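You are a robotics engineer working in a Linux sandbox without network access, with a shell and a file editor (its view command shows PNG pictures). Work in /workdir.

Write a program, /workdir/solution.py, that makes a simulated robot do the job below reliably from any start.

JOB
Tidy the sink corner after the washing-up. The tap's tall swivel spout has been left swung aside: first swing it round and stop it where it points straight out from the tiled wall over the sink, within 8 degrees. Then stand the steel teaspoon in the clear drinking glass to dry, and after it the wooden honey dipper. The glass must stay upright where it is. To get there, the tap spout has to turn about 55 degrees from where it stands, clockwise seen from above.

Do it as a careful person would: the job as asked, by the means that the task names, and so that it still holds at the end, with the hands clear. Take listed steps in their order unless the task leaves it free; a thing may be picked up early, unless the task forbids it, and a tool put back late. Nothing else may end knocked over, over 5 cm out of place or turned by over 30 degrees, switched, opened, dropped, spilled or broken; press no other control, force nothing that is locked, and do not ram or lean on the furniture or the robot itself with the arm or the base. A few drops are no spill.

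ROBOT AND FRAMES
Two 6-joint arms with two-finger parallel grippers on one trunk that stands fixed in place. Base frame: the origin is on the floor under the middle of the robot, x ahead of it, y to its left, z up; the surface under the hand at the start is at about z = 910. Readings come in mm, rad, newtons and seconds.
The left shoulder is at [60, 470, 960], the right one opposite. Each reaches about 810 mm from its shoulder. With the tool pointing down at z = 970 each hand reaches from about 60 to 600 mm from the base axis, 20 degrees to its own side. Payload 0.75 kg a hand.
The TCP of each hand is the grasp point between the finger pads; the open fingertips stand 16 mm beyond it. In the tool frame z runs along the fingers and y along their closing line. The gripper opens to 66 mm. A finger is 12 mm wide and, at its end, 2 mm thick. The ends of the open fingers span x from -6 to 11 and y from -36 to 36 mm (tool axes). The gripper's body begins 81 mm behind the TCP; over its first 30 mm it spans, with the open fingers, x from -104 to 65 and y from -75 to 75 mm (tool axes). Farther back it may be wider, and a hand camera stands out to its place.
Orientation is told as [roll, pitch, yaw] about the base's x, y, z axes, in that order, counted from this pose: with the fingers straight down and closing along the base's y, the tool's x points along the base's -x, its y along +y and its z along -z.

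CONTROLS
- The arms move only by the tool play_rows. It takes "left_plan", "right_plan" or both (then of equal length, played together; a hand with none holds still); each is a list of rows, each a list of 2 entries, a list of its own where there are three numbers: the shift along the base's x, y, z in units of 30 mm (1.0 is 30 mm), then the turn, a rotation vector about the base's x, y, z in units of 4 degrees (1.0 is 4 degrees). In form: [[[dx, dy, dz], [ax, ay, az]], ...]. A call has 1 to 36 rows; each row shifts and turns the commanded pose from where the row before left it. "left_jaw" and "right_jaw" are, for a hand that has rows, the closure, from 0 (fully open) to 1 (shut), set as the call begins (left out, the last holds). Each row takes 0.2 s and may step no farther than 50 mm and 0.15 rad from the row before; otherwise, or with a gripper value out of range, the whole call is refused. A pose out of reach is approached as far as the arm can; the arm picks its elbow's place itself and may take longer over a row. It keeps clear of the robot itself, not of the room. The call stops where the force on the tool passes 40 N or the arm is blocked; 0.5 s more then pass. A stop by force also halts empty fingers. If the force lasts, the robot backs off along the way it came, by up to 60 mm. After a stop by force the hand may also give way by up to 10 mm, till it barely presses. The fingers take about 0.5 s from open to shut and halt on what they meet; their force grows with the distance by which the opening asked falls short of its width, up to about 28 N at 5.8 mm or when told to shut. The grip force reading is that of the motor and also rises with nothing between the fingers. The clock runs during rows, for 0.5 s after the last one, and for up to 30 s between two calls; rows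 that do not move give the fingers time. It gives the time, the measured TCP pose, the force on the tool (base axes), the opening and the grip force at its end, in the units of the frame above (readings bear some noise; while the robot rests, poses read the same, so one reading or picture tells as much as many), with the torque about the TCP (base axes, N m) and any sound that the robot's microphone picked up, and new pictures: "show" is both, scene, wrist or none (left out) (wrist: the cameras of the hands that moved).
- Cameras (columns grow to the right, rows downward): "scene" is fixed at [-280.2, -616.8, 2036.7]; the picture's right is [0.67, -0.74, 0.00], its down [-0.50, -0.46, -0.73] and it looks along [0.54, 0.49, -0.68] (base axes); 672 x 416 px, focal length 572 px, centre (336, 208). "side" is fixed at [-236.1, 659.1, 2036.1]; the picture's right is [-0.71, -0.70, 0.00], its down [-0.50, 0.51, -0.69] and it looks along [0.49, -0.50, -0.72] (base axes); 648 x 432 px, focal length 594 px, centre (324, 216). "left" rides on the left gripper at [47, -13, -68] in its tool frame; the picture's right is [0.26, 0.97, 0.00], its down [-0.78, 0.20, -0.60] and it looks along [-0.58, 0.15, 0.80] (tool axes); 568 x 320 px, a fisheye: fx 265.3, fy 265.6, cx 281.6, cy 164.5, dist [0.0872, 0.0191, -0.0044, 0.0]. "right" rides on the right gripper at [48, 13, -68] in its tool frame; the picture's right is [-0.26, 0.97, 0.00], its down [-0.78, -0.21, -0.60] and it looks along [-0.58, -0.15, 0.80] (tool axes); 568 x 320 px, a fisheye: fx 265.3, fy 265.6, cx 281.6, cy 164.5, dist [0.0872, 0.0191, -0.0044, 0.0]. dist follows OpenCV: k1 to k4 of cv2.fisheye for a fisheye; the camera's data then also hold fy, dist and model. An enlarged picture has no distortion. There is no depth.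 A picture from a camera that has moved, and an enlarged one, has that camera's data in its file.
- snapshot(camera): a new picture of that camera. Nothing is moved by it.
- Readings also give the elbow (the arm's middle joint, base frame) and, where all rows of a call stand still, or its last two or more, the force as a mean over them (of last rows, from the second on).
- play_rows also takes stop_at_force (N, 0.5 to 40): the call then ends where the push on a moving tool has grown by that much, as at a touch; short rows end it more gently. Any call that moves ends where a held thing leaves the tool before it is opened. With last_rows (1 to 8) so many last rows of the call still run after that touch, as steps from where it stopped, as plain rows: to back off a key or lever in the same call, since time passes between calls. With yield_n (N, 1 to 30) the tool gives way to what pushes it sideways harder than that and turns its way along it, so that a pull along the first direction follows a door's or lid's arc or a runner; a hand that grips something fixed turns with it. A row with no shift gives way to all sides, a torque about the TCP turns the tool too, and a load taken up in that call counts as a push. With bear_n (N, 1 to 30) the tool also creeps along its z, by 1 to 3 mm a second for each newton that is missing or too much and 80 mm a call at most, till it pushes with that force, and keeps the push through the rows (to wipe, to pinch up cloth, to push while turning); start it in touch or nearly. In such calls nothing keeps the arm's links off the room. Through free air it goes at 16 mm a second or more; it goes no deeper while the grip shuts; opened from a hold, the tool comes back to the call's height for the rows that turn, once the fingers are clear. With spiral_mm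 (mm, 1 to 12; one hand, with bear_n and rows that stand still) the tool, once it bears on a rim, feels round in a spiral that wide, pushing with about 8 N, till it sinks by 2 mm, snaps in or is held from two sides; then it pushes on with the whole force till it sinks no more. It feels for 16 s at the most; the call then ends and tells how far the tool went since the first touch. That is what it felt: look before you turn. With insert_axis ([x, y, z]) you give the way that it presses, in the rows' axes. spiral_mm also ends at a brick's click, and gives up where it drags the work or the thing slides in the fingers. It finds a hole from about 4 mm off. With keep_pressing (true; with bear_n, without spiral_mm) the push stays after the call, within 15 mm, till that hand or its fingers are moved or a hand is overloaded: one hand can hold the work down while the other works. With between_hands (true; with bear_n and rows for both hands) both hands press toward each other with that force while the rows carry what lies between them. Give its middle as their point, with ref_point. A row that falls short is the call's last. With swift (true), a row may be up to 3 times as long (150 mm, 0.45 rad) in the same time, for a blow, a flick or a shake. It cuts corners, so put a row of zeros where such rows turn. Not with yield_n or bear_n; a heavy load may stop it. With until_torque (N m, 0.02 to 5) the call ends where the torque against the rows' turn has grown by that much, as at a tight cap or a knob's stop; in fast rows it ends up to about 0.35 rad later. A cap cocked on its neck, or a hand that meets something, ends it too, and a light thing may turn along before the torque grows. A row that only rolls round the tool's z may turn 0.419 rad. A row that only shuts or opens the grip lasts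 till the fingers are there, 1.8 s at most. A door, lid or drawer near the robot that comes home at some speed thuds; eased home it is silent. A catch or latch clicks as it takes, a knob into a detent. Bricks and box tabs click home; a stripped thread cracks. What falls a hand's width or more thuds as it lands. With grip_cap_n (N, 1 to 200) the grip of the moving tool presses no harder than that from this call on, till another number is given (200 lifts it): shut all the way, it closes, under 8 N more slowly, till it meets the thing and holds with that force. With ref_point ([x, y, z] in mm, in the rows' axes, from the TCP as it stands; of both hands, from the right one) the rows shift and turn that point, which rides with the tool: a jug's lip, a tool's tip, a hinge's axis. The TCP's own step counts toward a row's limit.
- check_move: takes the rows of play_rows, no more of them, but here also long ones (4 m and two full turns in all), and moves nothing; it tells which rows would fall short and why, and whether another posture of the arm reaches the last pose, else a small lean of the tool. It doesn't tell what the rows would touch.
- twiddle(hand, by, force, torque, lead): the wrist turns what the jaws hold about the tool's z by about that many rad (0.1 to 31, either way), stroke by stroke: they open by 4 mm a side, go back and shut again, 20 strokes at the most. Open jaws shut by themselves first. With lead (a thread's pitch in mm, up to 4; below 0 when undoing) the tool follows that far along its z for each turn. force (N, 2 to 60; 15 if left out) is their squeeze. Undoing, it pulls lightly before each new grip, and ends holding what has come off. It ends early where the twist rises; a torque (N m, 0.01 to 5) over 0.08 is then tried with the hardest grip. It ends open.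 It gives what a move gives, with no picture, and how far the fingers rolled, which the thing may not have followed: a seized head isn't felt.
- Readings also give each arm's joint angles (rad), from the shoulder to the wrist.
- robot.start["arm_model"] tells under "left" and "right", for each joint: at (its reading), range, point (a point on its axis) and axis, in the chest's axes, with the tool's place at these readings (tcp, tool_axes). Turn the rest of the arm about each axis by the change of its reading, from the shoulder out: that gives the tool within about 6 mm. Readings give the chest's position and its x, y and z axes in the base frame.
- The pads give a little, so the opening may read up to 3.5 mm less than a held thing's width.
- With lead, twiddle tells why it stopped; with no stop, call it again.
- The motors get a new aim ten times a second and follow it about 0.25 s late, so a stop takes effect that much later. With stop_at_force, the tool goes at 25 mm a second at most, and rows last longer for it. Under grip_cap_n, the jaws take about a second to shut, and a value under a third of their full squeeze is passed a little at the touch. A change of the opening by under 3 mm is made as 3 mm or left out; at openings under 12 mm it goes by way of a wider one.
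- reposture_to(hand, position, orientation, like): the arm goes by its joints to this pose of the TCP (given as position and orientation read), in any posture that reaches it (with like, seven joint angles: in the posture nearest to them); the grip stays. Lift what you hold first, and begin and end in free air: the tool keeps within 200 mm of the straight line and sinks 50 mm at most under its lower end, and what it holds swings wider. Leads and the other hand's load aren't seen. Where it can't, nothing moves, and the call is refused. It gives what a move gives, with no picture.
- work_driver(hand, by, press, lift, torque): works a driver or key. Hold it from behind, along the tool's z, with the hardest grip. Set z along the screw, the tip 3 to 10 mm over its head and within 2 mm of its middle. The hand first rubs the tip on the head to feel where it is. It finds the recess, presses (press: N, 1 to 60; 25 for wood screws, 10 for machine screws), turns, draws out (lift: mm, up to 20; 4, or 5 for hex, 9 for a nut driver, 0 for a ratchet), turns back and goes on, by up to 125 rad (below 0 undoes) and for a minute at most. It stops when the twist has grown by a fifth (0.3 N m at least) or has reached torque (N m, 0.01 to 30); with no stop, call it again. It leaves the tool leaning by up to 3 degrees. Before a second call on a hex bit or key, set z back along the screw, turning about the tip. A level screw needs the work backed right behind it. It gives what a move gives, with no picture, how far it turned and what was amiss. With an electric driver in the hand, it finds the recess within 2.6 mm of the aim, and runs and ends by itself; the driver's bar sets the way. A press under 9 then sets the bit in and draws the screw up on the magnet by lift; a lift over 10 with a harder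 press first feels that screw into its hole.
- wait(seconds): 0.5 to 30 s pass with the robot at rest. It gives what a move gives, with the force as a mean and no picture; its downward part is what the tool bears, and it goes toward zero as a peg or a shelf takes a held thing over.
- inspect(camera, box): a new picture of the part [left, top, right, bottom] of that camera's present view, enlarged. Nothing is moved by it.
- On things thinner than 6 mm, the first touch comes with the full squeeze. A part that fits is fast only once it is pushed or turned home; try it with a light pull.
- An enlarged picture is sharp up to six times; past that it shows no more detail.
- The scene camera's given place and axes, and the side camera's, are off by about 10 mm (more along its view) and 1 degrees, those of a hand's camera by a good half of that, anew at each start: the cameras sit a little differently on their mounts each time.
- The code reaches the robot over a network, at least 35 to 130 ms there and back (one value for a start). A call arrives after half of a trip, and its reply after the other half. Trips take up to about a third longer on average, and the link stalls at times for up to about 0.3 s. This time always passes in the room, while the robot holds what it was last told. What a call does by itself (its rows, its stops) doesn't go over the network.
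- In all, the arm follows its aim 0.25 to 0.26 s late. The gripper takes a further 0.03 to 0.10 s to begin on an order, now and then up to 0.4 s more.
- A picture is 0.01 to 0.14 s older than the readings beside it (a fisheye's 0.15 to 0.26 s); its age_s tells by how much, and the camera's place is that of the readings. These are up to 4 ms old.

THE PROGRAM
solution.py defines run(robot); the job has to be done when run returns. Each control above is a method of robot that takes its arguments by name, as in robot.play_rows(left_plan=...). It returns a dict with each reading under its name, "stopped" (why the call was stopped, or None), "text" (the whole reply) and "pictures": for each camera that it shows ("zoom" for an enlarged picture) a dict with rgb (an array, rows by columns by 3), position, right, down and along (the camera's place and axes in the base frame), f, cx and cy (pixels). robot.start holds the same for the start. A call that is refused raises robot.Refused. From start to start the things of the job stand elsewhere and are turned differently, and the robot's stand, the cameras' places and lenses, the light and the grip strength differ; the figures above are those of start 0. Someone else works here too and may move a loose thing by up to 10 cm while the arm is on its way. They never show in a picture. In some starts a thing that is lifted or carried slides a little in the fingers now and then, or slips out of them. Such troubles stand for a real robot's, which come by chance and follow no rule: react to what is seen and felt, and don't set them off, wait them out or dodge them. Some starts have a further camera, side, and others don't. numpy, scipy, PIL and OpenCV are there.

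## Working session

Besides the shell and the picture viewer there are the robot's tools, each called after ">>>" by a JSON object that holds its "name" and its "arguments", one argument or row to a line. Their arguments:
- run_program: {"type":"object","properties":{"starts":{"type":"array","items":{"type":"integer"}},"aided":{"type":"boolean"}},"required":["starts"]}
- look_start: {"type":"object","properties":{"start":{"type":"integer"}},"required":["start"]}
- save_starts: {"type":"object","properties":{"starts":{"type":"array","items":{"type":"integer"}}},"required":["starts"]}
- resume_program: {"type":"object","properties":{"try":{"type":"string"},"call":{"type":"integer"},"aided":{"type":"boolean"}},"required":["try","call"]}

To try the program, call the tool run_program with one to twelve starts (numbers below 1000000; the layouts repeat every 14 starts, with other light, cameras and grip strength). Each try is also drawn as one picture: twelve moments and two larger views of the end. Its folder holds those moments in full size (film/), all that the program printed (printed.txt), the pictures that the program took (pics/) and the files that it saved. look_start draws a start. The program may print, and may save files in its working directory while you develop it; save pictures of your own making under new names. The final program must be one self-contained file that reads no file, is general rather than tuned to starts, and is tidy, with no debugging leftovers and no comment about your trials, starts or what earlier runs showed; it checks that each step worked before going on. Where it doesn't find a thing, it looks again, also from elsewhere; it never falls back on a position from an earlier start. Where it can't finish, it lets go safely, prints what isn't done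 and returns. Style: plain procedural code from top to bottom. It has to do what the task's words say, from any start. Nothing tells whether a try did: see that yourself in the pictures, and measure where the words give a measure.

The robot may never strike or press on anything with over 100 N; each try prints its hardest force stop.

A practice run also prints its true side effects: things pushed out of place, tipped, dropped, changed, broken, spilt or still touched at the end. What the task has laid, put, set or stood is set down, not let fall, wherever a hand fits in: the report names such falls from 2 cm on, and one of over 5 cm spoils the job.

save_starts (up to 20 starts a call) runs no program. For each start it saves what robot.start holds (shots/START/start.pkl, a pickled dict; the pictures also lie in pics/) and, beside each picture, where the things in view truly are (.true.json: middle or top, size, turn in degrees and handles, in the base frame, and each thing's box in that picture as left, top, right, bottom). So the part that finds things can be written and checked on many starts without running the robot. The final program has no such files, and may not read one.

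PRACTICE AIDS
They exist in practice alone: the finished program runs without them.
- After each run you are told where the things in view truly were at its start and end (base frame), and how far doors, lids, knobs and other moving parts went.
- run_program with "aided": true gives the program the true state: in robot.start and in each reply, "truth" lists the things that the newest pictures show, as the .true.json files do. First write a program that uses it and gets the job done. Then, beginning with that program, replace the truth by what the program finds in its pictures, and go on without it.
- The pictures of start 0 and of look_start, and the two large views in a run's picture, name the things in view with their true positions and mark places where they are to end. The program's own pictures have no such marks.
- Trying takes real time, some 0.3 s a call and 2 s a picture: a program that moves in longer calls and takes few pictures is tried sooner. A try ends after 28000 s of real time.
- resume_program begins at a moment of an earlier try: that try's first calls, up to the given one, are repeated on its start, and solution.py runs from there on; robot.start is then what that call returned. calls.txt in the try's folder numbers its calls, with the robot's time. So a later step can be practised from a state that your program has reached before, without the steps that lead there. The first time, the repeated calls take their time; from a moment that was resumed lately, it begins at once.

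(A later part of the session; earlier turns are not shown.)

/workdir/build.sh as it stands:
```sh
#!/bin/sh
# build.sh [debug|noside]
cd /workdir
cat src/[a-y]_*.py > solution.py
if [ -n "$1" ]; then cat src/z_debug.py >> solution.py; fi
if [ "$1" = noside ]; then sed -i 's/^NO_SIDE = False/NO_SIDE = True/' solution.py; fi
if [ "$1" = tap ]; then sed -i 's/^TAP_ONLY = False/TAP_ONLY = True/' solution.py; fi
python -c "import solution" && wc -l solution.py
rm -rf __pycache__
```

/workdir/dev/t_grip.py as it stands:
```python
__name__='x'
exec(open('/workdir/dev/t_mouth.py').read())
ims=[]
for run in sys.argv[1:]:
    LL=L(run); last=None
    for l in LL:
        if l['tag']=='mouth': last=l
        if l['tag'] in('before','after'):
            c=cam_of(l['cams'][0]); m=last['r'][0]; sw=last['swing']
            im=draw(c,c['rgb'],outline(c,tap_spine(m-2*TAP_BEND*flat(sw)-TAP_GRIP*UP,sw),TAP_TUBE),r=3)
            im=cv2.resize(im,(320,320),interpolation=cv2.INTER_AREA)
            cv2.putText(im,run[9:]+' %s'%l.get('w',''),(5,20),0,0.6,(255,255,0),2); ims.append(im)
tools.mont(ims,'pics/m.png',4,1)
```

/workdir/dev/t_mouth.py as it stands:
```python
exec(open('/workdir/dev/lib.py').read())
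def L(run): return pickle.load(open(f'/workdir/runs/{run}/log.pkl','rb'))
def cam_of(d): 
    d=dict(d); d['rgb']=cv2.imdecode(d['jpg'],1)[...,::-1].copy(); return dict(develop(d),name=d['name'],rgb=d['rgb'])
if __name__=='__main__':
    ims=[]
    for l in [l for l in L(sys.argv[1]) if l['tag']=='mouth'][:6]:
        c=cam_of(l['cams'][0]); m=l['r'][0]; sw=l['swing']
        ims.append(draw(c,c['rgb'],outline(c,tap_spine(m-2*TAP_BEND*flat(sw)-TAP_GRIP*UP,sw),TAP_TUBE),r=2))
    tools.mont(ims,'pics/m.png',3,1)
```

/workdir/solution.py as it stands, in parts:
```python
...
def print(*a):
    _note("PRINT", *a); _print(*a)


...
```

>>> {"name": "run_program", "arguments": {
  "starts": [51,36,1011,1014,32,35,46],
  "aided": true
}}

```text
start 51: the program ran to its end; ended at 37 s after 37 calls; force stops 0; side effects: none; picture: runs/023_start51/film.png
truly, at the start (base frame, mm): tap spout middle [733.0, 281.0, 1182.0], turned to 55.0 degrees (shut 0.0, open 60.0); teaspoon middle [312.0, -31.0, 917.0], turned -163.0 degrees; tumbler middle [503.0, -9.0, 956.0], turned -1.0 degrees; honey dipper middle [395.0, -106.0, 922.0], turned -10.0 degrees; tea towel middle [488.0, -373.0, 913.0], its own corners [[313.0, -271.0, 911.0], [316.0, -276.0, 913.0], [322.0, -274.0, 914.0], [327.0, -274.0, 916.0]], 27% lying open; mini oven temperature dial middle [411.0, 784.0, 1102.0], turned to 0.0 degrees (shut 0.0, open 270.0); mini oven timer dial middle [411.0, 784.0, 1004.0], turned to 0.0 degrees (shut 0.0, open 270.0)
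truly, at the end (base frame, mm): tap spout middle [700.0, 346.0, 1182.0], turned to -1.1 degrees (shut 0.0, open 60.0); teaspoon middle [312.0, -31.0, 917.0], turned -163.0 degrees; tumbler middle [503.0, -9.0, 956.0], turned -1.0 degrees; honey dipper middle [395.0, -106.0, 922.0], turned -10.0 degrees; tea towel middle [488.0, -373.0, 913.0], its own corners [[313.0, -271.0, 911.0], [316.0, -276.0, 913.0], [322.0, -274.0, 914.0], [327.0, -274.0, 916.0]], 27% lying open; mini oven temperature dial middle [411.0, 784.0, 1102.0], turned to 0.0 degrees (shut 0.0, open 270.0); mini oven timer dial middle [411.0, 784.0, 1004.0], turned to 0.0 degrees (shut 0.0, open 270.0)
truly, parts that move: tap spout turns from 0 (shut) to 60 (open) degrees: 55 at the start, -6.1 to 55 on the way, -1.1 at the end; mini oven temperature dial turns from 0 (shut) to 270 (open) degrees: 0 at the start, 0 to 0 on the way, 0 at the end; mini oven timer dial turns from 0 (shut) to 270 (open) degrees: 0 at the start, 0 to 0 on the way, 0 at the end; tap lever turns from 0 (shut) to 40 (open) degrees: 0 at the start, 0 to 0 on the way, 0 at the end; washing-up liquid pump slides from 0 (shut) to 13 (open) mm: -0 at the start, -0 to -0 on the way, -0 at the end
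Done.

start 36: the program ran to its end; ended at 37 s after 37 calls; force stops 0; side effects: none; picture: runs/023_start36/film.png
truly, at the start (base frame, mm): tap spout middle [733.0, 231.0, 1182.0], turned to 55.0 degrees (shut 0.0, open 60.0); teaspoon middle [294.0, -25.0, 917.0], turned 6.0 degrees; tumbler middle [455.0, -24.0, 956.0], turned 44.0 degrees; honey dipper middle [399.0, -233.0, 922.0], turned 50.0 degrees; mini oven temperature dial middle [411.0, 733.0, 1102.0], turned to 0.0 degrees (shut 0.0, open 270.0); tea towel middle [488.0, -423.0, 913.0], its own corners [[313.0, -321.0, 911.0], [316.0, -326.0, 913.0], [322.0, -324.0, 914.0], [327.0, -324.0, 916.0]], 27% lying open; mini oven timer dial middle [411.0, 733.0, 1004.0], turned to 0.0 degrees (shut 0.0, open 270.0)
truly, at the end (base frame, mm): tap spout middle [700.0, 294.0, 1182.0], turned to 0.6 degrees (shut 0.0, open 60.0); teaspoon middle [294.0, -25.0, 917.0], turned 6.0 degrees; tumbler middle [455.0, -24.0, 956.0], turned 44.0 degrees; honey dipper middle [399.0, -233.0, 922.0], turned 50.0 degrees; mini oven temperature dial middle [411.0, 733.0, 1102.0], turned to 0.0 degrees (shut 0.0, open 270.0); tea towel middle [488.0, -423.0, 913.0], its own corners [[313.0, -321.0, 911.0], [316.0, -326.0, 913.0], [322.0, -324.0, 914.0], [327.0, -324.0, 916.0]], 27% lying open; mini oven timer dial middle [411.0, 733.0, 1004.0], turned to 0.0 degrees (shut 0.0, open 270.0)
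truly, parts that move: tap spout turns from 0 (shut) to 60 (open) degrees: 55 at the start, 0.6 to 55.1 on the way, 0.6 at the end; mini oven temperature dial turns from 0 (shut) to 270 (open) degrees: 0 at the start, 0 to 0 on the way, 0 at the end; mini oven timer dial turns from 0 (shut) to 270 (open) degrees: 0 at the start, 0 to 0 on the way, 0 at the end; tap lever turns from 0 (shut) to 40 (open) degrees: 0 at the start, 0 to 0 on the way, 0 at the end; washing-up liquid pump slides from 0 (shut) to 13 (open) mm: -0 at the start, -0 to -0 on the way, -0 at the end
Done.

start 1011: the program ran to its end; ended at 37 s after 32 calls; force stops 0; side effects: none; picture: runs/023_start1011/film.png
truly, at the start (base frame, mm): tap spout middle [733.0, 281.0, 1182.0], turned to 55.0 degrees (shut 0.0, open 60.0); teaspoon middle [349.0, -45.0, 917.0], turned 60.0 degrees; tumbler middle [537.0, 11.0, 956.0], turned 170.0 degrees; honey dipper middle [469.0, -142.0, 922.0], turned -53.0 degrees; tea towel middle [488.0, -373.0, 913.0], its own corners [[313.0, -271.0, 911.0], [316.0, -276.0, 913.0], [322.0, -274.0, 914.0], [327.0, -274.0, 916.0]], 27% lying open; mini oven temperature dial middle [411.0, 784.0, 1102.0], turned to 0.0 degrees (shut 0.0, open 270.0); mini oven timer dial middle [411.0, 784.0, 1004.0], turned to 0.0 degrees (shut 0.0, open 270.0)
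truly, at the end (base frame, mm): tap spout middle [700.0, 350.0, 1182.0], turned to -3.6 degrees (shut 0.0, open 60.0); teaspoon middle [349.0, -45.0, 917.0], turned 60.0 degrees; tumbler middle [537.0, 11.0, 956.0], turned 170.0 degrees; honey dipper middle [469.0, -142.0, 922.0], turned -53.0 degrees; tea towel middle [488.0, -373.0, 913.0], its own corners [[313.0, -271.0, 911.0], [316.0, -276.0, 913.0], [322.0, -274.0, 914.0], [327.0, -274.0, 916.0]], 27% lying open; mini oven temperature dial middle [411.0, 784.0, 1102.0], turned to 0.0 degrees (shut 0.0, open 270.0); mini oven timer dial middle [411.0, 784.0, 1004.0], turned to 0.0 degrees (shut 0.0, open 270.0)
truly, parts that move: tap spout turns from 0 (shut) to 60 (open) degrees: 55 at the start, -3.6 to 55 on the way, -3.6 at the end; mini oven temperature dial turns from 0 (shut) to 270 (open) degrees: 0 at the start, 0 to 0 on the way, 0 at the end; mini oven timer dial turns from 0 (shut) to 270 (open) degrees: 0 at the start, 0 to 0 on the way, 0 at the end; tap lever turns from 0 (shut) to 40 (open) degrees: 0 at the start, 0 to 0 on the way, 0 at the end; washing-up liquid pump slides from 0 (shut) to 13 (open) mm: -0 at the start, -0 to -0 on the way, -0 at the end
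Done.

start 1014: the program ran to its end; ended at 32 s after 31 calls; force stops 0; side effects: none; picture: runs/023_start1014/film.png
truly, at the start (base frame, mm): tap spout middle [733.0, 281.0, 1182.0], turned to 55.0 degrees (shut 0.0, open 60.0); teaspoon middle [314.0, -37.0, 917.0], turned -123.0 degrees; tumbler middle [569.0, 3.0, 956.0], turned -81.0 degrees; honey dipper middle [474.0, -196.0, 922.0], turned 6.0 degrees; tea towel middle [488.0, -373.0, 913.0], its own corners [[313.0, -271.0, 911.0], [316.0, -276.0, 913.0], [322.0, -274.0, 914.0], [327.0, -274.0, 916.0]], 27% lying open; mini oven temperature dial middle [411.0, 784.0, 1102.0], turned to 0.0 degrees (shut 0.0, open 270.0); mini oven timer dial middle [411.0, 784.0, 1004.0], turned to 0.0 degrees (shut 0.0, open 270.0)
truly, at the end (base frame, mm): tap spout middle [700.0, 346.0, 1182.0], turned to -1.0 degrees (shut 0.0, open 60.0); teaspoon middle [314.0, -37.0, 917.0], turned -123.0 degrees; tumbler middle [569.0, 3.0, 956.0], turned -81.0 degrees; honey dipper middle [474.0, -196.0, 922.0], turned 6.0 degrees; tea towel middle [488.0, -373.0, 913.0], its own corners [[313.0, -271.0, 911.0], [316.0, -276.0, 913.0], [322.0, -274.0, 914.0], [327.0, -274.0, 916.0]], 27% lying open; mini oven temperature dial middle [411.0, 784.0, 1102.0], turned to 0.0 degrees (shut 0.0, open 270.0); mini oven timer dial middle [411.0, 784.0, 1004.0], turned to 0.0 degrees (shut 0.0, open 270.0)
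truly, parts that move: tap spout turns from 0 (shut) to 60 (open) degrees: 55 at the start, -1 to 55 on the way, -1 at the end; mini oven temperature dial turns from 0 (shut) to 270 (open) degrees: 0 at the start, 0 to 0 on the way, 0 at the end; mini oven timer dial turns from 0 (shut) to 270 (open) degrees: 0 at the start, 0 to 0 on the way, 0 at the end; tap lever turns from 0 (shut) to 40 (open) degrees: 0 at the start, 0 to 0 on the way, 0 at the end; washing-up liquid pump slides from 0 (shut) to 13 (open) mm: -0 at the start, -0 to -0 on the way, -0 at the end
Done.

start 32: the program ran to its end; ended at 33 s after 30 calls; force stops 0; side effects: none; picture: runs/023_start32/film.png
truly, at the start (base frame, mm): tap spout middle [733.0, 281.0, 1182.0], turned to 55.0 degrees (shut 0.0, open 60.0); teaspoon middle [433.0, -148.0, 917.0], turned 12.0 degrees; tumbler middle [590.0, 12.0, 956.0], turned -42.0 degrees; honey dipper middle [632.0, -191.0, 922.0], turned -22.0 degrees; tea towel middle [488.0, -373.0, 913.0], its own corners [[313.0, -271.0, 911.0], [316.0, -276.0, 913.0], [322.0, -274.0, 914.0], [327.0, -274.0, 916.0]], 27% lying open; mini oven timer dial middle [411.0, 784.0, 1004.0], turned to 0.0 degrees (shut 0.0, open 270.0)
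truly, at the end (base frame, mm): tap spout middle [700.0, 345.0, 1182.0], turned to -0.2 degrees (shut 0.0, open 60.0); teaspoon middle [433.0, -148.0, 917.0], turned 12.0 degrees; tumbler middle [590.0, 12.0, 956.0], turned -42.0 degrees; honey dipper middle [632.0, -191.0, 922.0], turned -22.0 degrees; tea towel middle [488.0, -373.0, 913.0], its own corners [[313.0, -271.0, 911.0], [316.0, -276.0, 913.0], [322.0, -274.0, 914.0], [327.0, -274.0, 916.0]], 27% lying open; mini oven timer dial middle [411.0, 784.0, 1004.0], turned to 0.0 degrees (shut 0.0, open 270.0)
truly, parts that move: tap spout turns from 0 (shut) to 60 (open) degrees: 55 at the start, -0.2 to 55 on the way, -0.2 at the end; mini oven timer dial turns from 0 (shut) to 270 (open) degrees: 0 at the start, 0 to 0 on the way, 0 at the end; mini oven temperature dial turns from 0 (shut) to 270 (open) degrees: 0 at the start, 0 to 0 on the way, 0 at the end; tap lever turns from 0 (shut) to 40 (open) degrees: 0 at the start, 0 to 0 on the way, 0 at the end; washing-up liquid pump slides from 0 (shut) to 13 (open) mm: -0 at the start, -0 to -0 on the way, -0 at the end
Done.

start 35: the program ran to its end; ended at 37 s after 43 calls; force stops 0; side effects: none; picture: runs/023_start35/film.png
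truly, at the start (base frame, mm): tap spout middle [733.0, 281.0, 1182.0], turned to 55.0 degrees (shut 0.0, open 60.0); teaspoon middle [402.0, -160.0, 917.0], turned 145.0 degrees; tumbler middle [414.0, -29.0, 956.0], turned -38.0 degrees; honey dipper middle [593.0, -228.0, 922.0], turned -174.0 degrees; tea towel middle [488.0, -373.0, 913.0], its own corners [[313.0, -271.0, 911.0], [316.0, -276.0, 913.0], [322.0, -274.0, 914.0], [327.0, -274.0, 916.0]], 27% lying open
truly, at the end (base frame, mm): tap spout middle [700.0, 347.0, 1182.0], turned to -1.8 degrees (shut 0.0, open 60.0); teaspoon middle [402.0, -160.0, 917.0], turned 145.0 degrees; tumbler middle [414.0, -29.0, 956.0], turned -38.0 degrees; honey dipper middle [593.0, -228.0, 922.0], turned -174.0 degrees; tea towel middle [488.0, -373.0, 913.0], its own corners [[313.0, -271.0, 911.0], [316.0, -276.0, 913.0], [322.0, -274.0, 914.0], [327.0, -274.0, 916.0]], 27% lying open
truly, parts that move: tap spout turns from 0 (shut) to 60 (open) degrees: 55 at the start, -1.8 to 55 on the way, -1.8 at the end; tap lever turns from 0 (shut) to 40 (open) degrees: 0 at the start, 0 to 0 on the way, 0 at the end; washing-up liquid pump slides from 0 (shut) to 13 (open) mm: -0 at the start, -0 to -0 on the way, -0 at the end
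Done.

start 46: the program ran to its end; ended at 35 s after 43 calls; force stops 0; side effects: none; picture: runs/023_start46/film.png
truly, at the start (base frame, mm): tap spout middle [733.0, 281.0, 1182.0], turned to 55.0 degrees (shut 0.0, open 60.0); teaspoon middle [433.0, -148.0, 917.0], turned 12.0 degrees; tumbler middle [590.0, 12.0, 956.0], turned -42.0 degrees; honey dipper middle [632.0, -191.0, 922.0], turned -22.0 degrees; tea towel middle [488.0, -373.0, 913.0], its own corners [[313.0, -271.0, 911.0], [316.0, -276.0, 913.0], [322.0, -274.0, 914.0], [327.0, -274.0, 916.0]], 27% lying open; mini oven timer dial middle [411.0, 784.0, 1004.0], turned to 0.0 degrees (shut 0.0, open 270.0)
truly, at the end (base frame, mm): tap spout middle [700.0, 347.0, 1182.0], turned to -1.7 degrees (shut 0.0, open 60.0); teaspoon middle [433.0, -148.0, 917.0], turned 12.0 degrees; tumbler middle [590.0, 12.0, 956.0], turned -42.0 degrees; honey dipper middle [632.0, -191.0, 922.0], turned -22.0 degrees; tea towel middle [488.0, -373.0, 913.0], its own corners [[313.0, -271.0, 911.0], [316.0, -276.0, 913.0], [322.0, -274.0, 914.0], [327.0, -274.0, 916.0]], 27% lying open; mini oven timer dial middle [411.0, 784.0, 1004.0], turned to 0.0 degrees (shut 0.0, open 270.0)
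truly, parts that move: tap spout turns from 0 (shut) to 60 (open) degrees: 55 at the start, -1.7 to 55 on the way, -1.7 at the end; mini oven timer dial turns from 0 (shut) to 270 (open) degrees: 0 at the start, 0 to 0 on the way, 0 at the end; tap lever turns from 0 (shut) to 40 (open) degrees: 0 at the start, 0 to 0 on the way, 0 at the end; washing-up liquid pump slides from 0 (shut) to 13 (open) mm: -0 at the start, -0 to -0 on the way, -0 at the end
Done.
```

```bash
cd /workdir && for r in runs/023*; do echo $r; grep -E "mouth|shut|SPOUT|STOP|PRINT" $r/notes.txt | cut -c1-120; done; python dev/t_grip.py $(ls runs | grep ^023 | head -6)
```

```text
runs/023_start1011
    7 #10   mouth [ 7.8  1.6 -0.5] 0.67
   10 #12   mouth [10.8  3.2 -2.4] 0.73
   11 #14   mouth [12.   1.3 -3.1] 0.64
   20 #18   shut 15.30 9.50
   26 #24 SPOUT -2.40 true -3.50
   36 #32 SPOUT -2.61 true -3.60
   36 #32 PRINT Done.
runs/023_start1014
    7 #10   mouth [ 7.5  0.6 -1.2] 0.67
    9 #12   mouth [6.7 3.1 0.7] 0.66
   11 #14   mouth [10.   3.9 -0.2] 0.65
   16 #17   shut 15.70 10.40
   22 #23 SPOUT -0.42 true -1.00
   32 #31 SPOUT -1.33 true -1.00
   32 #31 PRINT Done.
runs/023_start32
    7 #10   mouth [-10.    7.2  -4.9] 0.69
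    9 #12   mouth [-7.3 15.4 -7.7] 0.58
   11 #14   mouth [-3.3 14.2 -8.5] 0.56
   18 #17   shut 18.90 8.50
   24 #23 SPOUT 0.58 true 0.00
   33 #30 SPOUT -0.49 true -0.20
   33 #30 PRINT Done.
runs/023_start35
    8 #12   mouth [-14.2  -2.7   1.9] 0.68
   10 #14   mouth [-20.1   4.5   0.2] 0.67
   12 #16   mouth [-23.6   3.6   0.5] 0.64
   18 #19   shut 21.80 9.00
   23 #27 SPOUT 6.76 true 6.00
   26 #34 SPOUT -1.30 true -1.70
   35 #43 SPOUT -1.34 true -1.80
   35 #43 PRINT Done.
runs/023_start36
    8 #11   mouth [-1.  -4.4 13.2] 0.67
   10 #13   mouth [ 0.7 -1.9  9.6] 0.63
   12 #15   mouth [ 1.6  1.6 11.1] 0.59
   19 #18   shut 16.30 9.90
   25 #24 SPOUT 3.31 true 4.10
   27 #29 SPOUT 0.21 true 0.70
   37 #37 SPOUT 0.25 true 0.60
   37 #37 PRINT Done.
runs/023_start46
    8 #12   mouth [-14.  -0.   4.] 0.64
    9 #14   mouth [-14.9  11.9  -0.6] 0.60
   11 #16   mouth [-5.5  5.6 -0.9] 0.60
   17 #19   shut 19.00 9.20
   23 #27 SPOUT 3.33 true 2.50
   25 #34 SPOUT -1.09 true -1.70
   34 #43 SPOUT -0.66 true -1.70
   34 #43 PRINT Done.
runs/023_start51
    7 #10   mouth [ 8.9  0.8 -0.3] 0.70
    9 #12   mouth [ 4.9  3.9 -3.9] 0.66
   11 #14   mouth [11.9  2.8 -3.8] 0.59
   20 #19   shut 16.60 10.30
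   25 #25 SPOUT -6.20 true -6.10
   28 #30 SPOUT -2.37 true -1.10
   36 #37 SPOUT -1.67 true -1.10
   36 #37 PRINT Done.
```

View /workdir/pics/m.png

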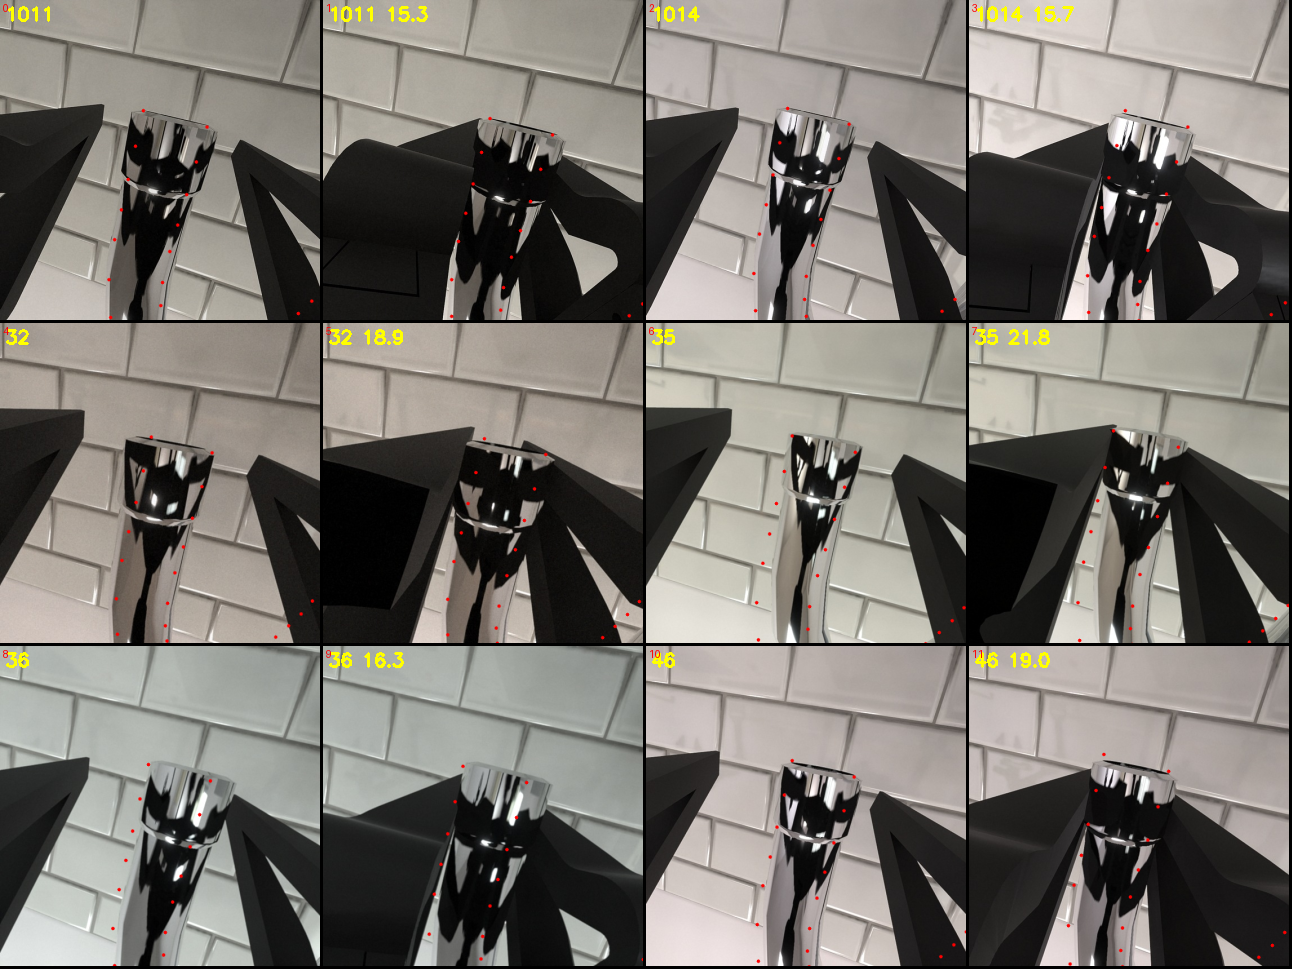

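```bash
cd /workdir && cp -r src src_bak_023 && cat src/e_plan.py
```

```text
# ---------------------------------------------------------------- Planning grips and poses

def make_load(name, stub, tilt, side):
    """How a thing sits in the tool when pinched at stub from its end, with the fingers tilted toward its head."""
    c, s = np.cos(tilt), np.sin(tilt)
    normal = np.array([side * s, 0, -c])
    return {"name": name, "stub": stub, "tilt": tilt, "along": np.array([side * c, 0, s]), "normal": normal,
            "grip": [0, 0, FINGER_END] + (height(name, stub) - FINGER_HALF * abs(s)) * normal}


def load_points(load, s):
    """Points of the held thing's centre line, at the distances s from the end of its handle."""
    s = np.array(s, float)[..., None]
    rise = height(load["name"], s) - height(load["name"], load["stub"])
    return load["grip"] + (s - load["stub"]) * load["along"] + rise * load["normal"]


def arm_balls(hand, q, width, load=None):
    """Spheres that cover the arm, the hand and its load; the first eight are the fingers."""
    p, R, elbow, wrist = forward(hand, q)
    y = width / 2
    finger = (1, 10, 7), (3, -8, 12), (6, -28, 19), (9, -50, 27)
    balls = [(0, s * (y + dy), z, r) for s in (-1, 1) for dy, z, r in finger]
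    balls += [(0, s * dy, z, r) for s in (-1, 1) for dy, z, r in ((y + 12, -76, 22), (55, -96, 27), (28, -102, 30))]
    balls += [(0, 0, z, 36) for z in (-115, -145, -175, -200)]
    balls += [(52, 13 if hand == "right" else -13, -76, 17), (-82, 0, -110, 33), (-45, 0, -130, 20)]
    if load is not None:
        balls += [(*load_points(load, s), r) for s, r in ((5, 5), (65, 6), (90, 7), (110, 14), (128, 14))]
    balls = np.array(balls, float)
    shoulder = S["arm"][hand]["point"][1]
    links = [wrist + t * (elbow - wrist) for t in np.linspace(0.15, 1, 6)]
    links += [elbow + t * (shoulder - elbow) for t in (0.25, 0.5)]
    centres = np.concatenate([p[:, None] + balls[:, :3] @ R.transpose(0, 2, 1), np.stack(links, 1)], 1)
    return centres, np.r_[balls[:, 3], np.full(len(links), 38.0)]


def clearance(hand, q, width, load=None, near=(), skip=()):
    """Least gap in mm between the arm and the room, for rows of joint angles; the fingers may come near some things."""
    centres, radii = arm_balls(hand, q, width, load)
    gaps = {"counter": centres[..., 2] - COUNTER, "wall": S["wall"] - centres @ flat(S["facing"])}
    for name, posts in S["posts"].items():
        gaps[name] = np.full(centres.shape[:2], np.inf)
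        for x, y, radius, top in posts:
            side, above = np.hypot(centres[..., 0] - x, centres[..., 1] - y) - radius, centres[..., 2] - top
            gap = np.hypot(np.maximum(side, 0), np.maximum(above, 0)) + np.minimum(np.maximum(side, above), 0)
            gaps[name] = np.minimum(gaps[name], gap)
    if "arm" not in skip:
        others, sizes = arm_balls(OTHER[hand], joints(OTHER[hand]), 66)
        gaps["arm"] = ball_gaps(centres, others[0], sizes + 10)
    if S["tap"] is not None:
        spout = tap_spine(*S["tap"])[::2]
        gaps["tap"] = ball_gaps(centres, spout, np.full(len(spout), TAP_TUBE + 15))
    fingers = 30 * (np.arange(len(radii)) < 8)
    return np.min([(gaps[name] - radii + fingers * (name in near)).min(1) for name in gaps if name not in skip], 0)


def ball_gaps(points, centres, radii):
    return (cdist(points.reshape(-1, 3), centres.reshape(-1, 3)) - radii).min(1).reshape(points.shape[:-1])


def shortfall(value, good, least):
    return np.where(value < least, np.inf, 2 * np.clip((good - value) / (good - least), 0, 1) ** 2)


def posture(hand, p, R):
    """Joint angles for rows of poses and a cost that is infinite where the arm has no room to correct."""
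    q, spare = inverse(hand, p, R)
    limits = S["arm"][hand]["range"]
    room = np.minimum(q - limits[:, 0], limits[:, 1] - q).min(1)
    cost = shortfall(spare, 60, 22) + shortfall(room, 0.4, 0.1) + shortfall(q[:, 4], 0.55, 0.22)
    return q, cost + 0.15 * q[:, 3] ** 2


def add_clearance(cost, hand, q, width, good, least, **args):
    fine = np.isfinite(cost)
    if fine.any():
        cost[fine] += 1.5 * shortfall(clearance(hand, q[fine], width, **args), good, least)
    return cost


def within_reach(hand, p, R):
    """The points p, drawn level toward the shoulder where the arm would be stretched."""
    p = np.array(p, float, ndmin=2)
    inward = unit((S["arm"][hand]["point"][1] - p) * LEVEL)
    return p + inward * np.clip(1.1 * (32 - inverse(hand, p, R)[1]), 0, 45)[:, None]


def frame(a, b):
    b = unit(b - a * (a * b).sum(-1, keepdims=True))
    return np.stack([a, b, np.cross(a, b)], -1)


def lying_poses(load, points, headings, roll=0.0):
    """TCP and tool axes that go with the load when it lies on the counter at rows of points and headings."""
    along = flat(headings)
    R = frame(along, np.cos(roll) * UP + np.sin(roll) * np.cross(UP, along)) @ frame(load["along"], load["normal"]).T
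    grip = points + (load["stub"] - STUB[load["name"]]) * along + height(load["name"], load["stub"]) * UP
    return grip - R @ (load["grip"] + PAD_MIDDLE), R


def lying_costs(hand, load, points, headings, roll=0.0):
    p, R = lying_poses(load, points, headings, roll)
    q, cost = inverse(hand, p, R)[0], posture(hand, p + HOVER * UP, R)[1]
    above, cost_above = posture(hand, within_reach(hand, p + LIFT * UP, R), R)
    cost += np.where(np.isfinite(cost_above) & (np.abs(above - q).max(1) < 1), 0, np.inf)
    return q, add_clearance(cost, hand, q, PICK_WIDTH, 28, 9, near=("counter",), skip=(load["name"], "arm"))


def best_spots(name, hanging, avoid):
    """For rows of directions in which a thing hangs: the spot in the glass for its tip, and the room it has there.

    The dipper has to lean toward a wall that is near: let go, it then rests on the rim there and stays upright.
    """
    from_tip, radii, walls = np.array([(22, SHAPES[name][:, 2].max(), 31), (65, 4, 34), (90, 4, 37)]).T
    spots = lattice(span(0, 18, 1.5), span(0, 18, 1.5), [0])
    spots = spots[spots @ avoid <= 0]
    from_above = spots[:, None, None] - from_tip[:, None] * hanging[:, None] * LEVEL
    room = walls - np.linalg.norm(from_above, axis=-1)
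    if S["stood"] is not None:
        room = np.minimum(room, 3 + ball_gaps(from_above, S["stood"] * LEVEL, SHAPES[SPOON][:, 2]))
    outward = spots @ unit(-hanging * LEVEL).T
    fall = np.sqrt(33 ** 2 - (spots ** 2).sum(1, keepdims=True) + outward ** 2) - outward
    room = np.minimum((room - radii).min(2), 28 - fall if name == DIPPER else np.inf)
    return spots[room.argmax(0)], room.max(0)


def placing(load, R, spots):
    """For rows of tool axes: the TCP with the tip down at the spot, and how much higher the rim keeps the fingers."""
    low = spots + (GLASS_FLOOR + 2) * UP - R @ load_points(load, LENGTH)
    edges = low[:, None] + finger_edges(np.linspace(0, 75, 11)).reshape(-1, 3) @ R.transpose(0, 2, 1)
    over_glass = np.hypot(edges[..., 0], edges[..., 1]) < GLASS_RADIUS + 8
    short = np.maximum(GLASS_HEIGHT + 7 - np.where(over_glass, edges[..., 2], np.inf).min(1), 0)
    return S["glass"] + low + short[:, None] * UP, short


def hanging_way(load):
    return unit(load_points(load, LENGTH) - load["grip"])


def plan_stand(hand, load, near=None, avoid=np.zeros(3)):
    """The cheapest pose with the load down in the glass, if need be near given joint angles and away from one side."""
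    toward, lean = lattice(np.radians(np.arange(0, 360, 20)), [0.16, 0.24]).T
    hanging = -np.cos(lean)[:, None] * UP - np.sin(lean)[:, None] * flat(toward)
    spots, room = best_spots(load["name"], hanging, avoid)
    out = S["glass"] - S["arm"][hand]["point"][1]
    off, k = lattice(np.radians(span(0, 80, 8)), np.arange(len(lean))).T
    heading, k = np.arctan2(out[1], out[0]) + off, k.astype(int)
    R = frame(hanging[k], flat(heading)) @ frame(hanging_way(load), np.eye(3)[2]).T
    low, short = placing(load, R, spots[k])
    q, cost = posture(hand, low, R)
    q_over, cost_over = posture(hand, low + OVER * UP, R)
    cost = np.maximum(cost, cost_over) + np.where(np.abs(q_over - q).max(1) < 1.2, 0, np.inf)
    cost += 0.3 * off ** 2 + 1.5 * shortfall(-short, 0, -16) + 2 * shortfall(room[k], 5, -9)
    cost += 0.4 * (1 - np.cos(toward[k] - heading)) * (load["name"] == SPOON)
    if near is not None:
        cost += np.abs(q_over - near).sum(1)
    cost = add_clearance(cost, hand, q, PICK_WIDTH, 24, 8, near=("glass", "stood"), skip=("arm", load["name"]))
    best = np.argmin(cost)
    return {"cost": cost[best], "R": R[best], "low": low[best], "q": q[best], "q_over": q_over[best],
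            "hanging": hanging[k[best]], "spot": spots[k[best]]}


def standing_grips(name):
    """Every hand and load from which the thing can be stood in the glass, with the plan for that."""
    loads = [make_load(name, STUB[name], tilt, side) for tilt in np.radians(span(15, 25, 5)) for side in (-1, 1)]
    grips = [(hand, load, plan_stand(hand, load)) for hand in OTHER for load in loads]
    return [grip for grip in grips if np.isfinite(grip[2]["cost"])]


def direct_costs(grips, points, headings):
    """For each grip and each lying pose, the cost of taking the thing there and standing it in the glass."""
    costs = [np.full(len(points), np.inf)]
    for hand, load, stand in grips:
        q, cost = lying_costs(hand, load, points, headings)
        cost += stand["cost"] + ((load["tilt"] - 0.2) / 0.45) ** 2 + 0.1 * np.abs(stand["q_over"] - q).sum(1)
        costs.insert(-1, cost)
    return np.array(costs)


def handier_places(thing, grips):
    """Bare places near the thing from which a grip leads to the glass: points, headings and their costs, best first."""
    x, y, _ = thing["point"]
    places = lattice(span(x, 240, 30), span(y, 240, 30), [COUNTER], span(0, 3, np.pi / 8))
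    marks = np.linspace(0, LENGTH, 6) - STUB[thing["name"]]
    line = places[:, None, :3] + marks[:, None] * flat(places[:, 3])[:, None]
    room = np.minimum(find_bare(thing)(line), np.linalg.norm(line - S["glass"], axis=-1) - GLASS_RADIUS - 10).min(1)
    points, headings, room = places[room > 22, :3], places[room > 22, 3], room[room > 22]
    if not len(points):
        return points, headings, room
    cost = direct_costs(grips, points, headings).min(0) + shortfall(room, 50, 22) + HANDY / 2
    cost += np.linalg.norm(points - thing["point"], axis=1) / 200 + 0.3 * np.abs(wrap(headings - thing["heading"]))
    few = np.argsort(cost)[:150]
    return points[few], headings[few], cost[few]


def plan_pick(thing):
    """Hand and load with which to take the thing; where no grip leads to the glass, also a place to lay it first."""
    name, here = thing["name"], (thing["point"][None], np.array([thing["heading"]]))
    grips = standing_grips(name)
    costs = direct_costs(grips, *here)[:, 0]
    best = {"cost": costs.min(), "roll": 0.0, "lay": None}
    if np.isfinite(best["cost"]):
        best["hand"], best["load"] = grips[costs.argmin()][:2]
    if best["cost"] < HANDY:
        return best

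    points, headings, onward = handier_places(thing, grips)
    pinches = lattice([STUB[name], 72, 86], span(0, 0.9, 0.175), [-1, 1], span(0, 0.6, 0.2))
    for hand in OTHER:
        for stub, tilt, side, roll in pinches:
            load = make_load(name, stub, tilt, side)
            q, cost = lying_costs(hand, load, *here, roll)
            cost = cost[0] + (tilt / 0.6) ** 2 + (roll / 0.22) ** 2 + 0.5 * (stub != 72)
            if cost + onward.min(initial=np.inf) < best["cost"]:
                q_lay, total = lying_costs(hand, load, points, headings)
                total += cost + onward + 0.1 * np.abs(q_lay - q).sum(1)
                k = total.argmin()
                if total[k] < best["cost"]:
                    best = {"cost": total[k], "hand": hand, "load": load, "roll": roll, "lay": (points[k], headings[k])}
    if not np.isfinite(best["cost"]):
        raise Trouble("no hand can take the " + name)
    return best


def view_poses(hand, target, dips, distances):
    """Poses from which the hand camera sees the target between the open fingers, with sights, joints and costs."""
    out = target - S["arm"][hand]["point"][1]
    off, dip, roll, distance = lattice(span(0, 1.0, 0.167), np.radians(dips), span(0, 2, 1), distances).T
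    heading = np.arctan2(out[1], out[0]) + off
    sight = np.cos(dip)[:, None] * flat(heading) - np.sin(dip)[:, None] * UP
    R = turn(roll[:, None] * sight) @ frame(sight, -flat(heading)) @ frame(BETWEEN_FINGERS, np.array([1.0, 0, 0])).T
    p = target - distance[:, None] * sight - R @ HAND_CAMERA
    q, cost = posture(hand, p, R)
    cost += (distance - distances[0]) / 120 + ((dip - dip.mean()) / 0.25) ** 2 + 0.15 * roll ** 2
    return p, R, sight, q, add_clearance(cost, hand, q, 66, 55, 28)


def plan_watch(hand, stand, sights):
    """A pose from which the free hand sees the glass past the busy arm, from a side that is not among the sights."""
    rim = S["glass"] + GLASS_HEIGHT * UP
    p, R, sight, q, cost = view_poses(hand, rim + 35 * UP, (26, 36, 46), np.arange(270.0, 460, 45))
    theirs, their_sizes = arm_balls(OTHER[hand], np.array([joints(OTHER[hand]), stand["q"]]), 40)
    mine, my_sizes = arm_balls(hand, q, 66)
    cost += shortfall((ball_gaps(mine, theirs, np.tile(their_sizes, 2)) - my_sizes).min(1), 85, 45)
    line = rim + 35 * UP - np.linspace(20, 270, 9)[:, None] * sight[:, None]
    cost += 3 * np.clip(1 - ball_gaps(line, theirs[:, 8:], np.tile(their_sizes[8:], 2)).min(1) / 45, 0, 2)
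    cost += 2 * np.abs(sight @ stand["R"][:, 2] + 0.3)
    for other in sights:
        cost += 4 * np.clip((sight @ other - 0.6) / 0.3, 0, 2)
    for camera in S["drift"]:
        line = np.linspace(rim + 35 * UP, S["robot"].start["pictures"][camera]["position"], 30)[3:]
        cost += np.clip(1 - (ball_gaps(mine, line, 0) - my_sizes).min(1) / 60, 0, 1.5)
    k = np.argmin(cost)
    if not np.isfinite(cost[k]):
        raise Trouble("no place from which to watch the glass")
    return p[k], R[k]
```

```bash
cd /workdir && ./build.sh && python -m pyflakes solution.py 2>&1 | head; awk 'length>120' solution.py | wc -l; grep -nE "open\(|pickle|truth|import " solution.py; md5sum solution.py; python - <<'EOF'
import ast,re
s=open('/workdir/solution.py').read()
t=ast.parse(s)
names=[n.name for n in t.body if isinstance(n,(ast.FunctionDef,ast.ClassDef))]
for n in t.body:
    if isinstance(n,ast.Assign):
        for x in ast.walk(n.targets[0]):
            if isinstance(x,ast.Name): names.append(x.id)
print([n for n in names if len(re.findall(r'\b'+n+r'\b',s))<2])
EOF
```

```text
1424 solution.py
python3.13: No module named pyflakes
0
6:import cv2
7:import numpy as np
8:from scipy.spatial.distance import cdist
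9:from scipy.spatial.transform import Rotation as Rot
8c935642aece3c956f65b8524f77cbfb  solution.py
[]
```

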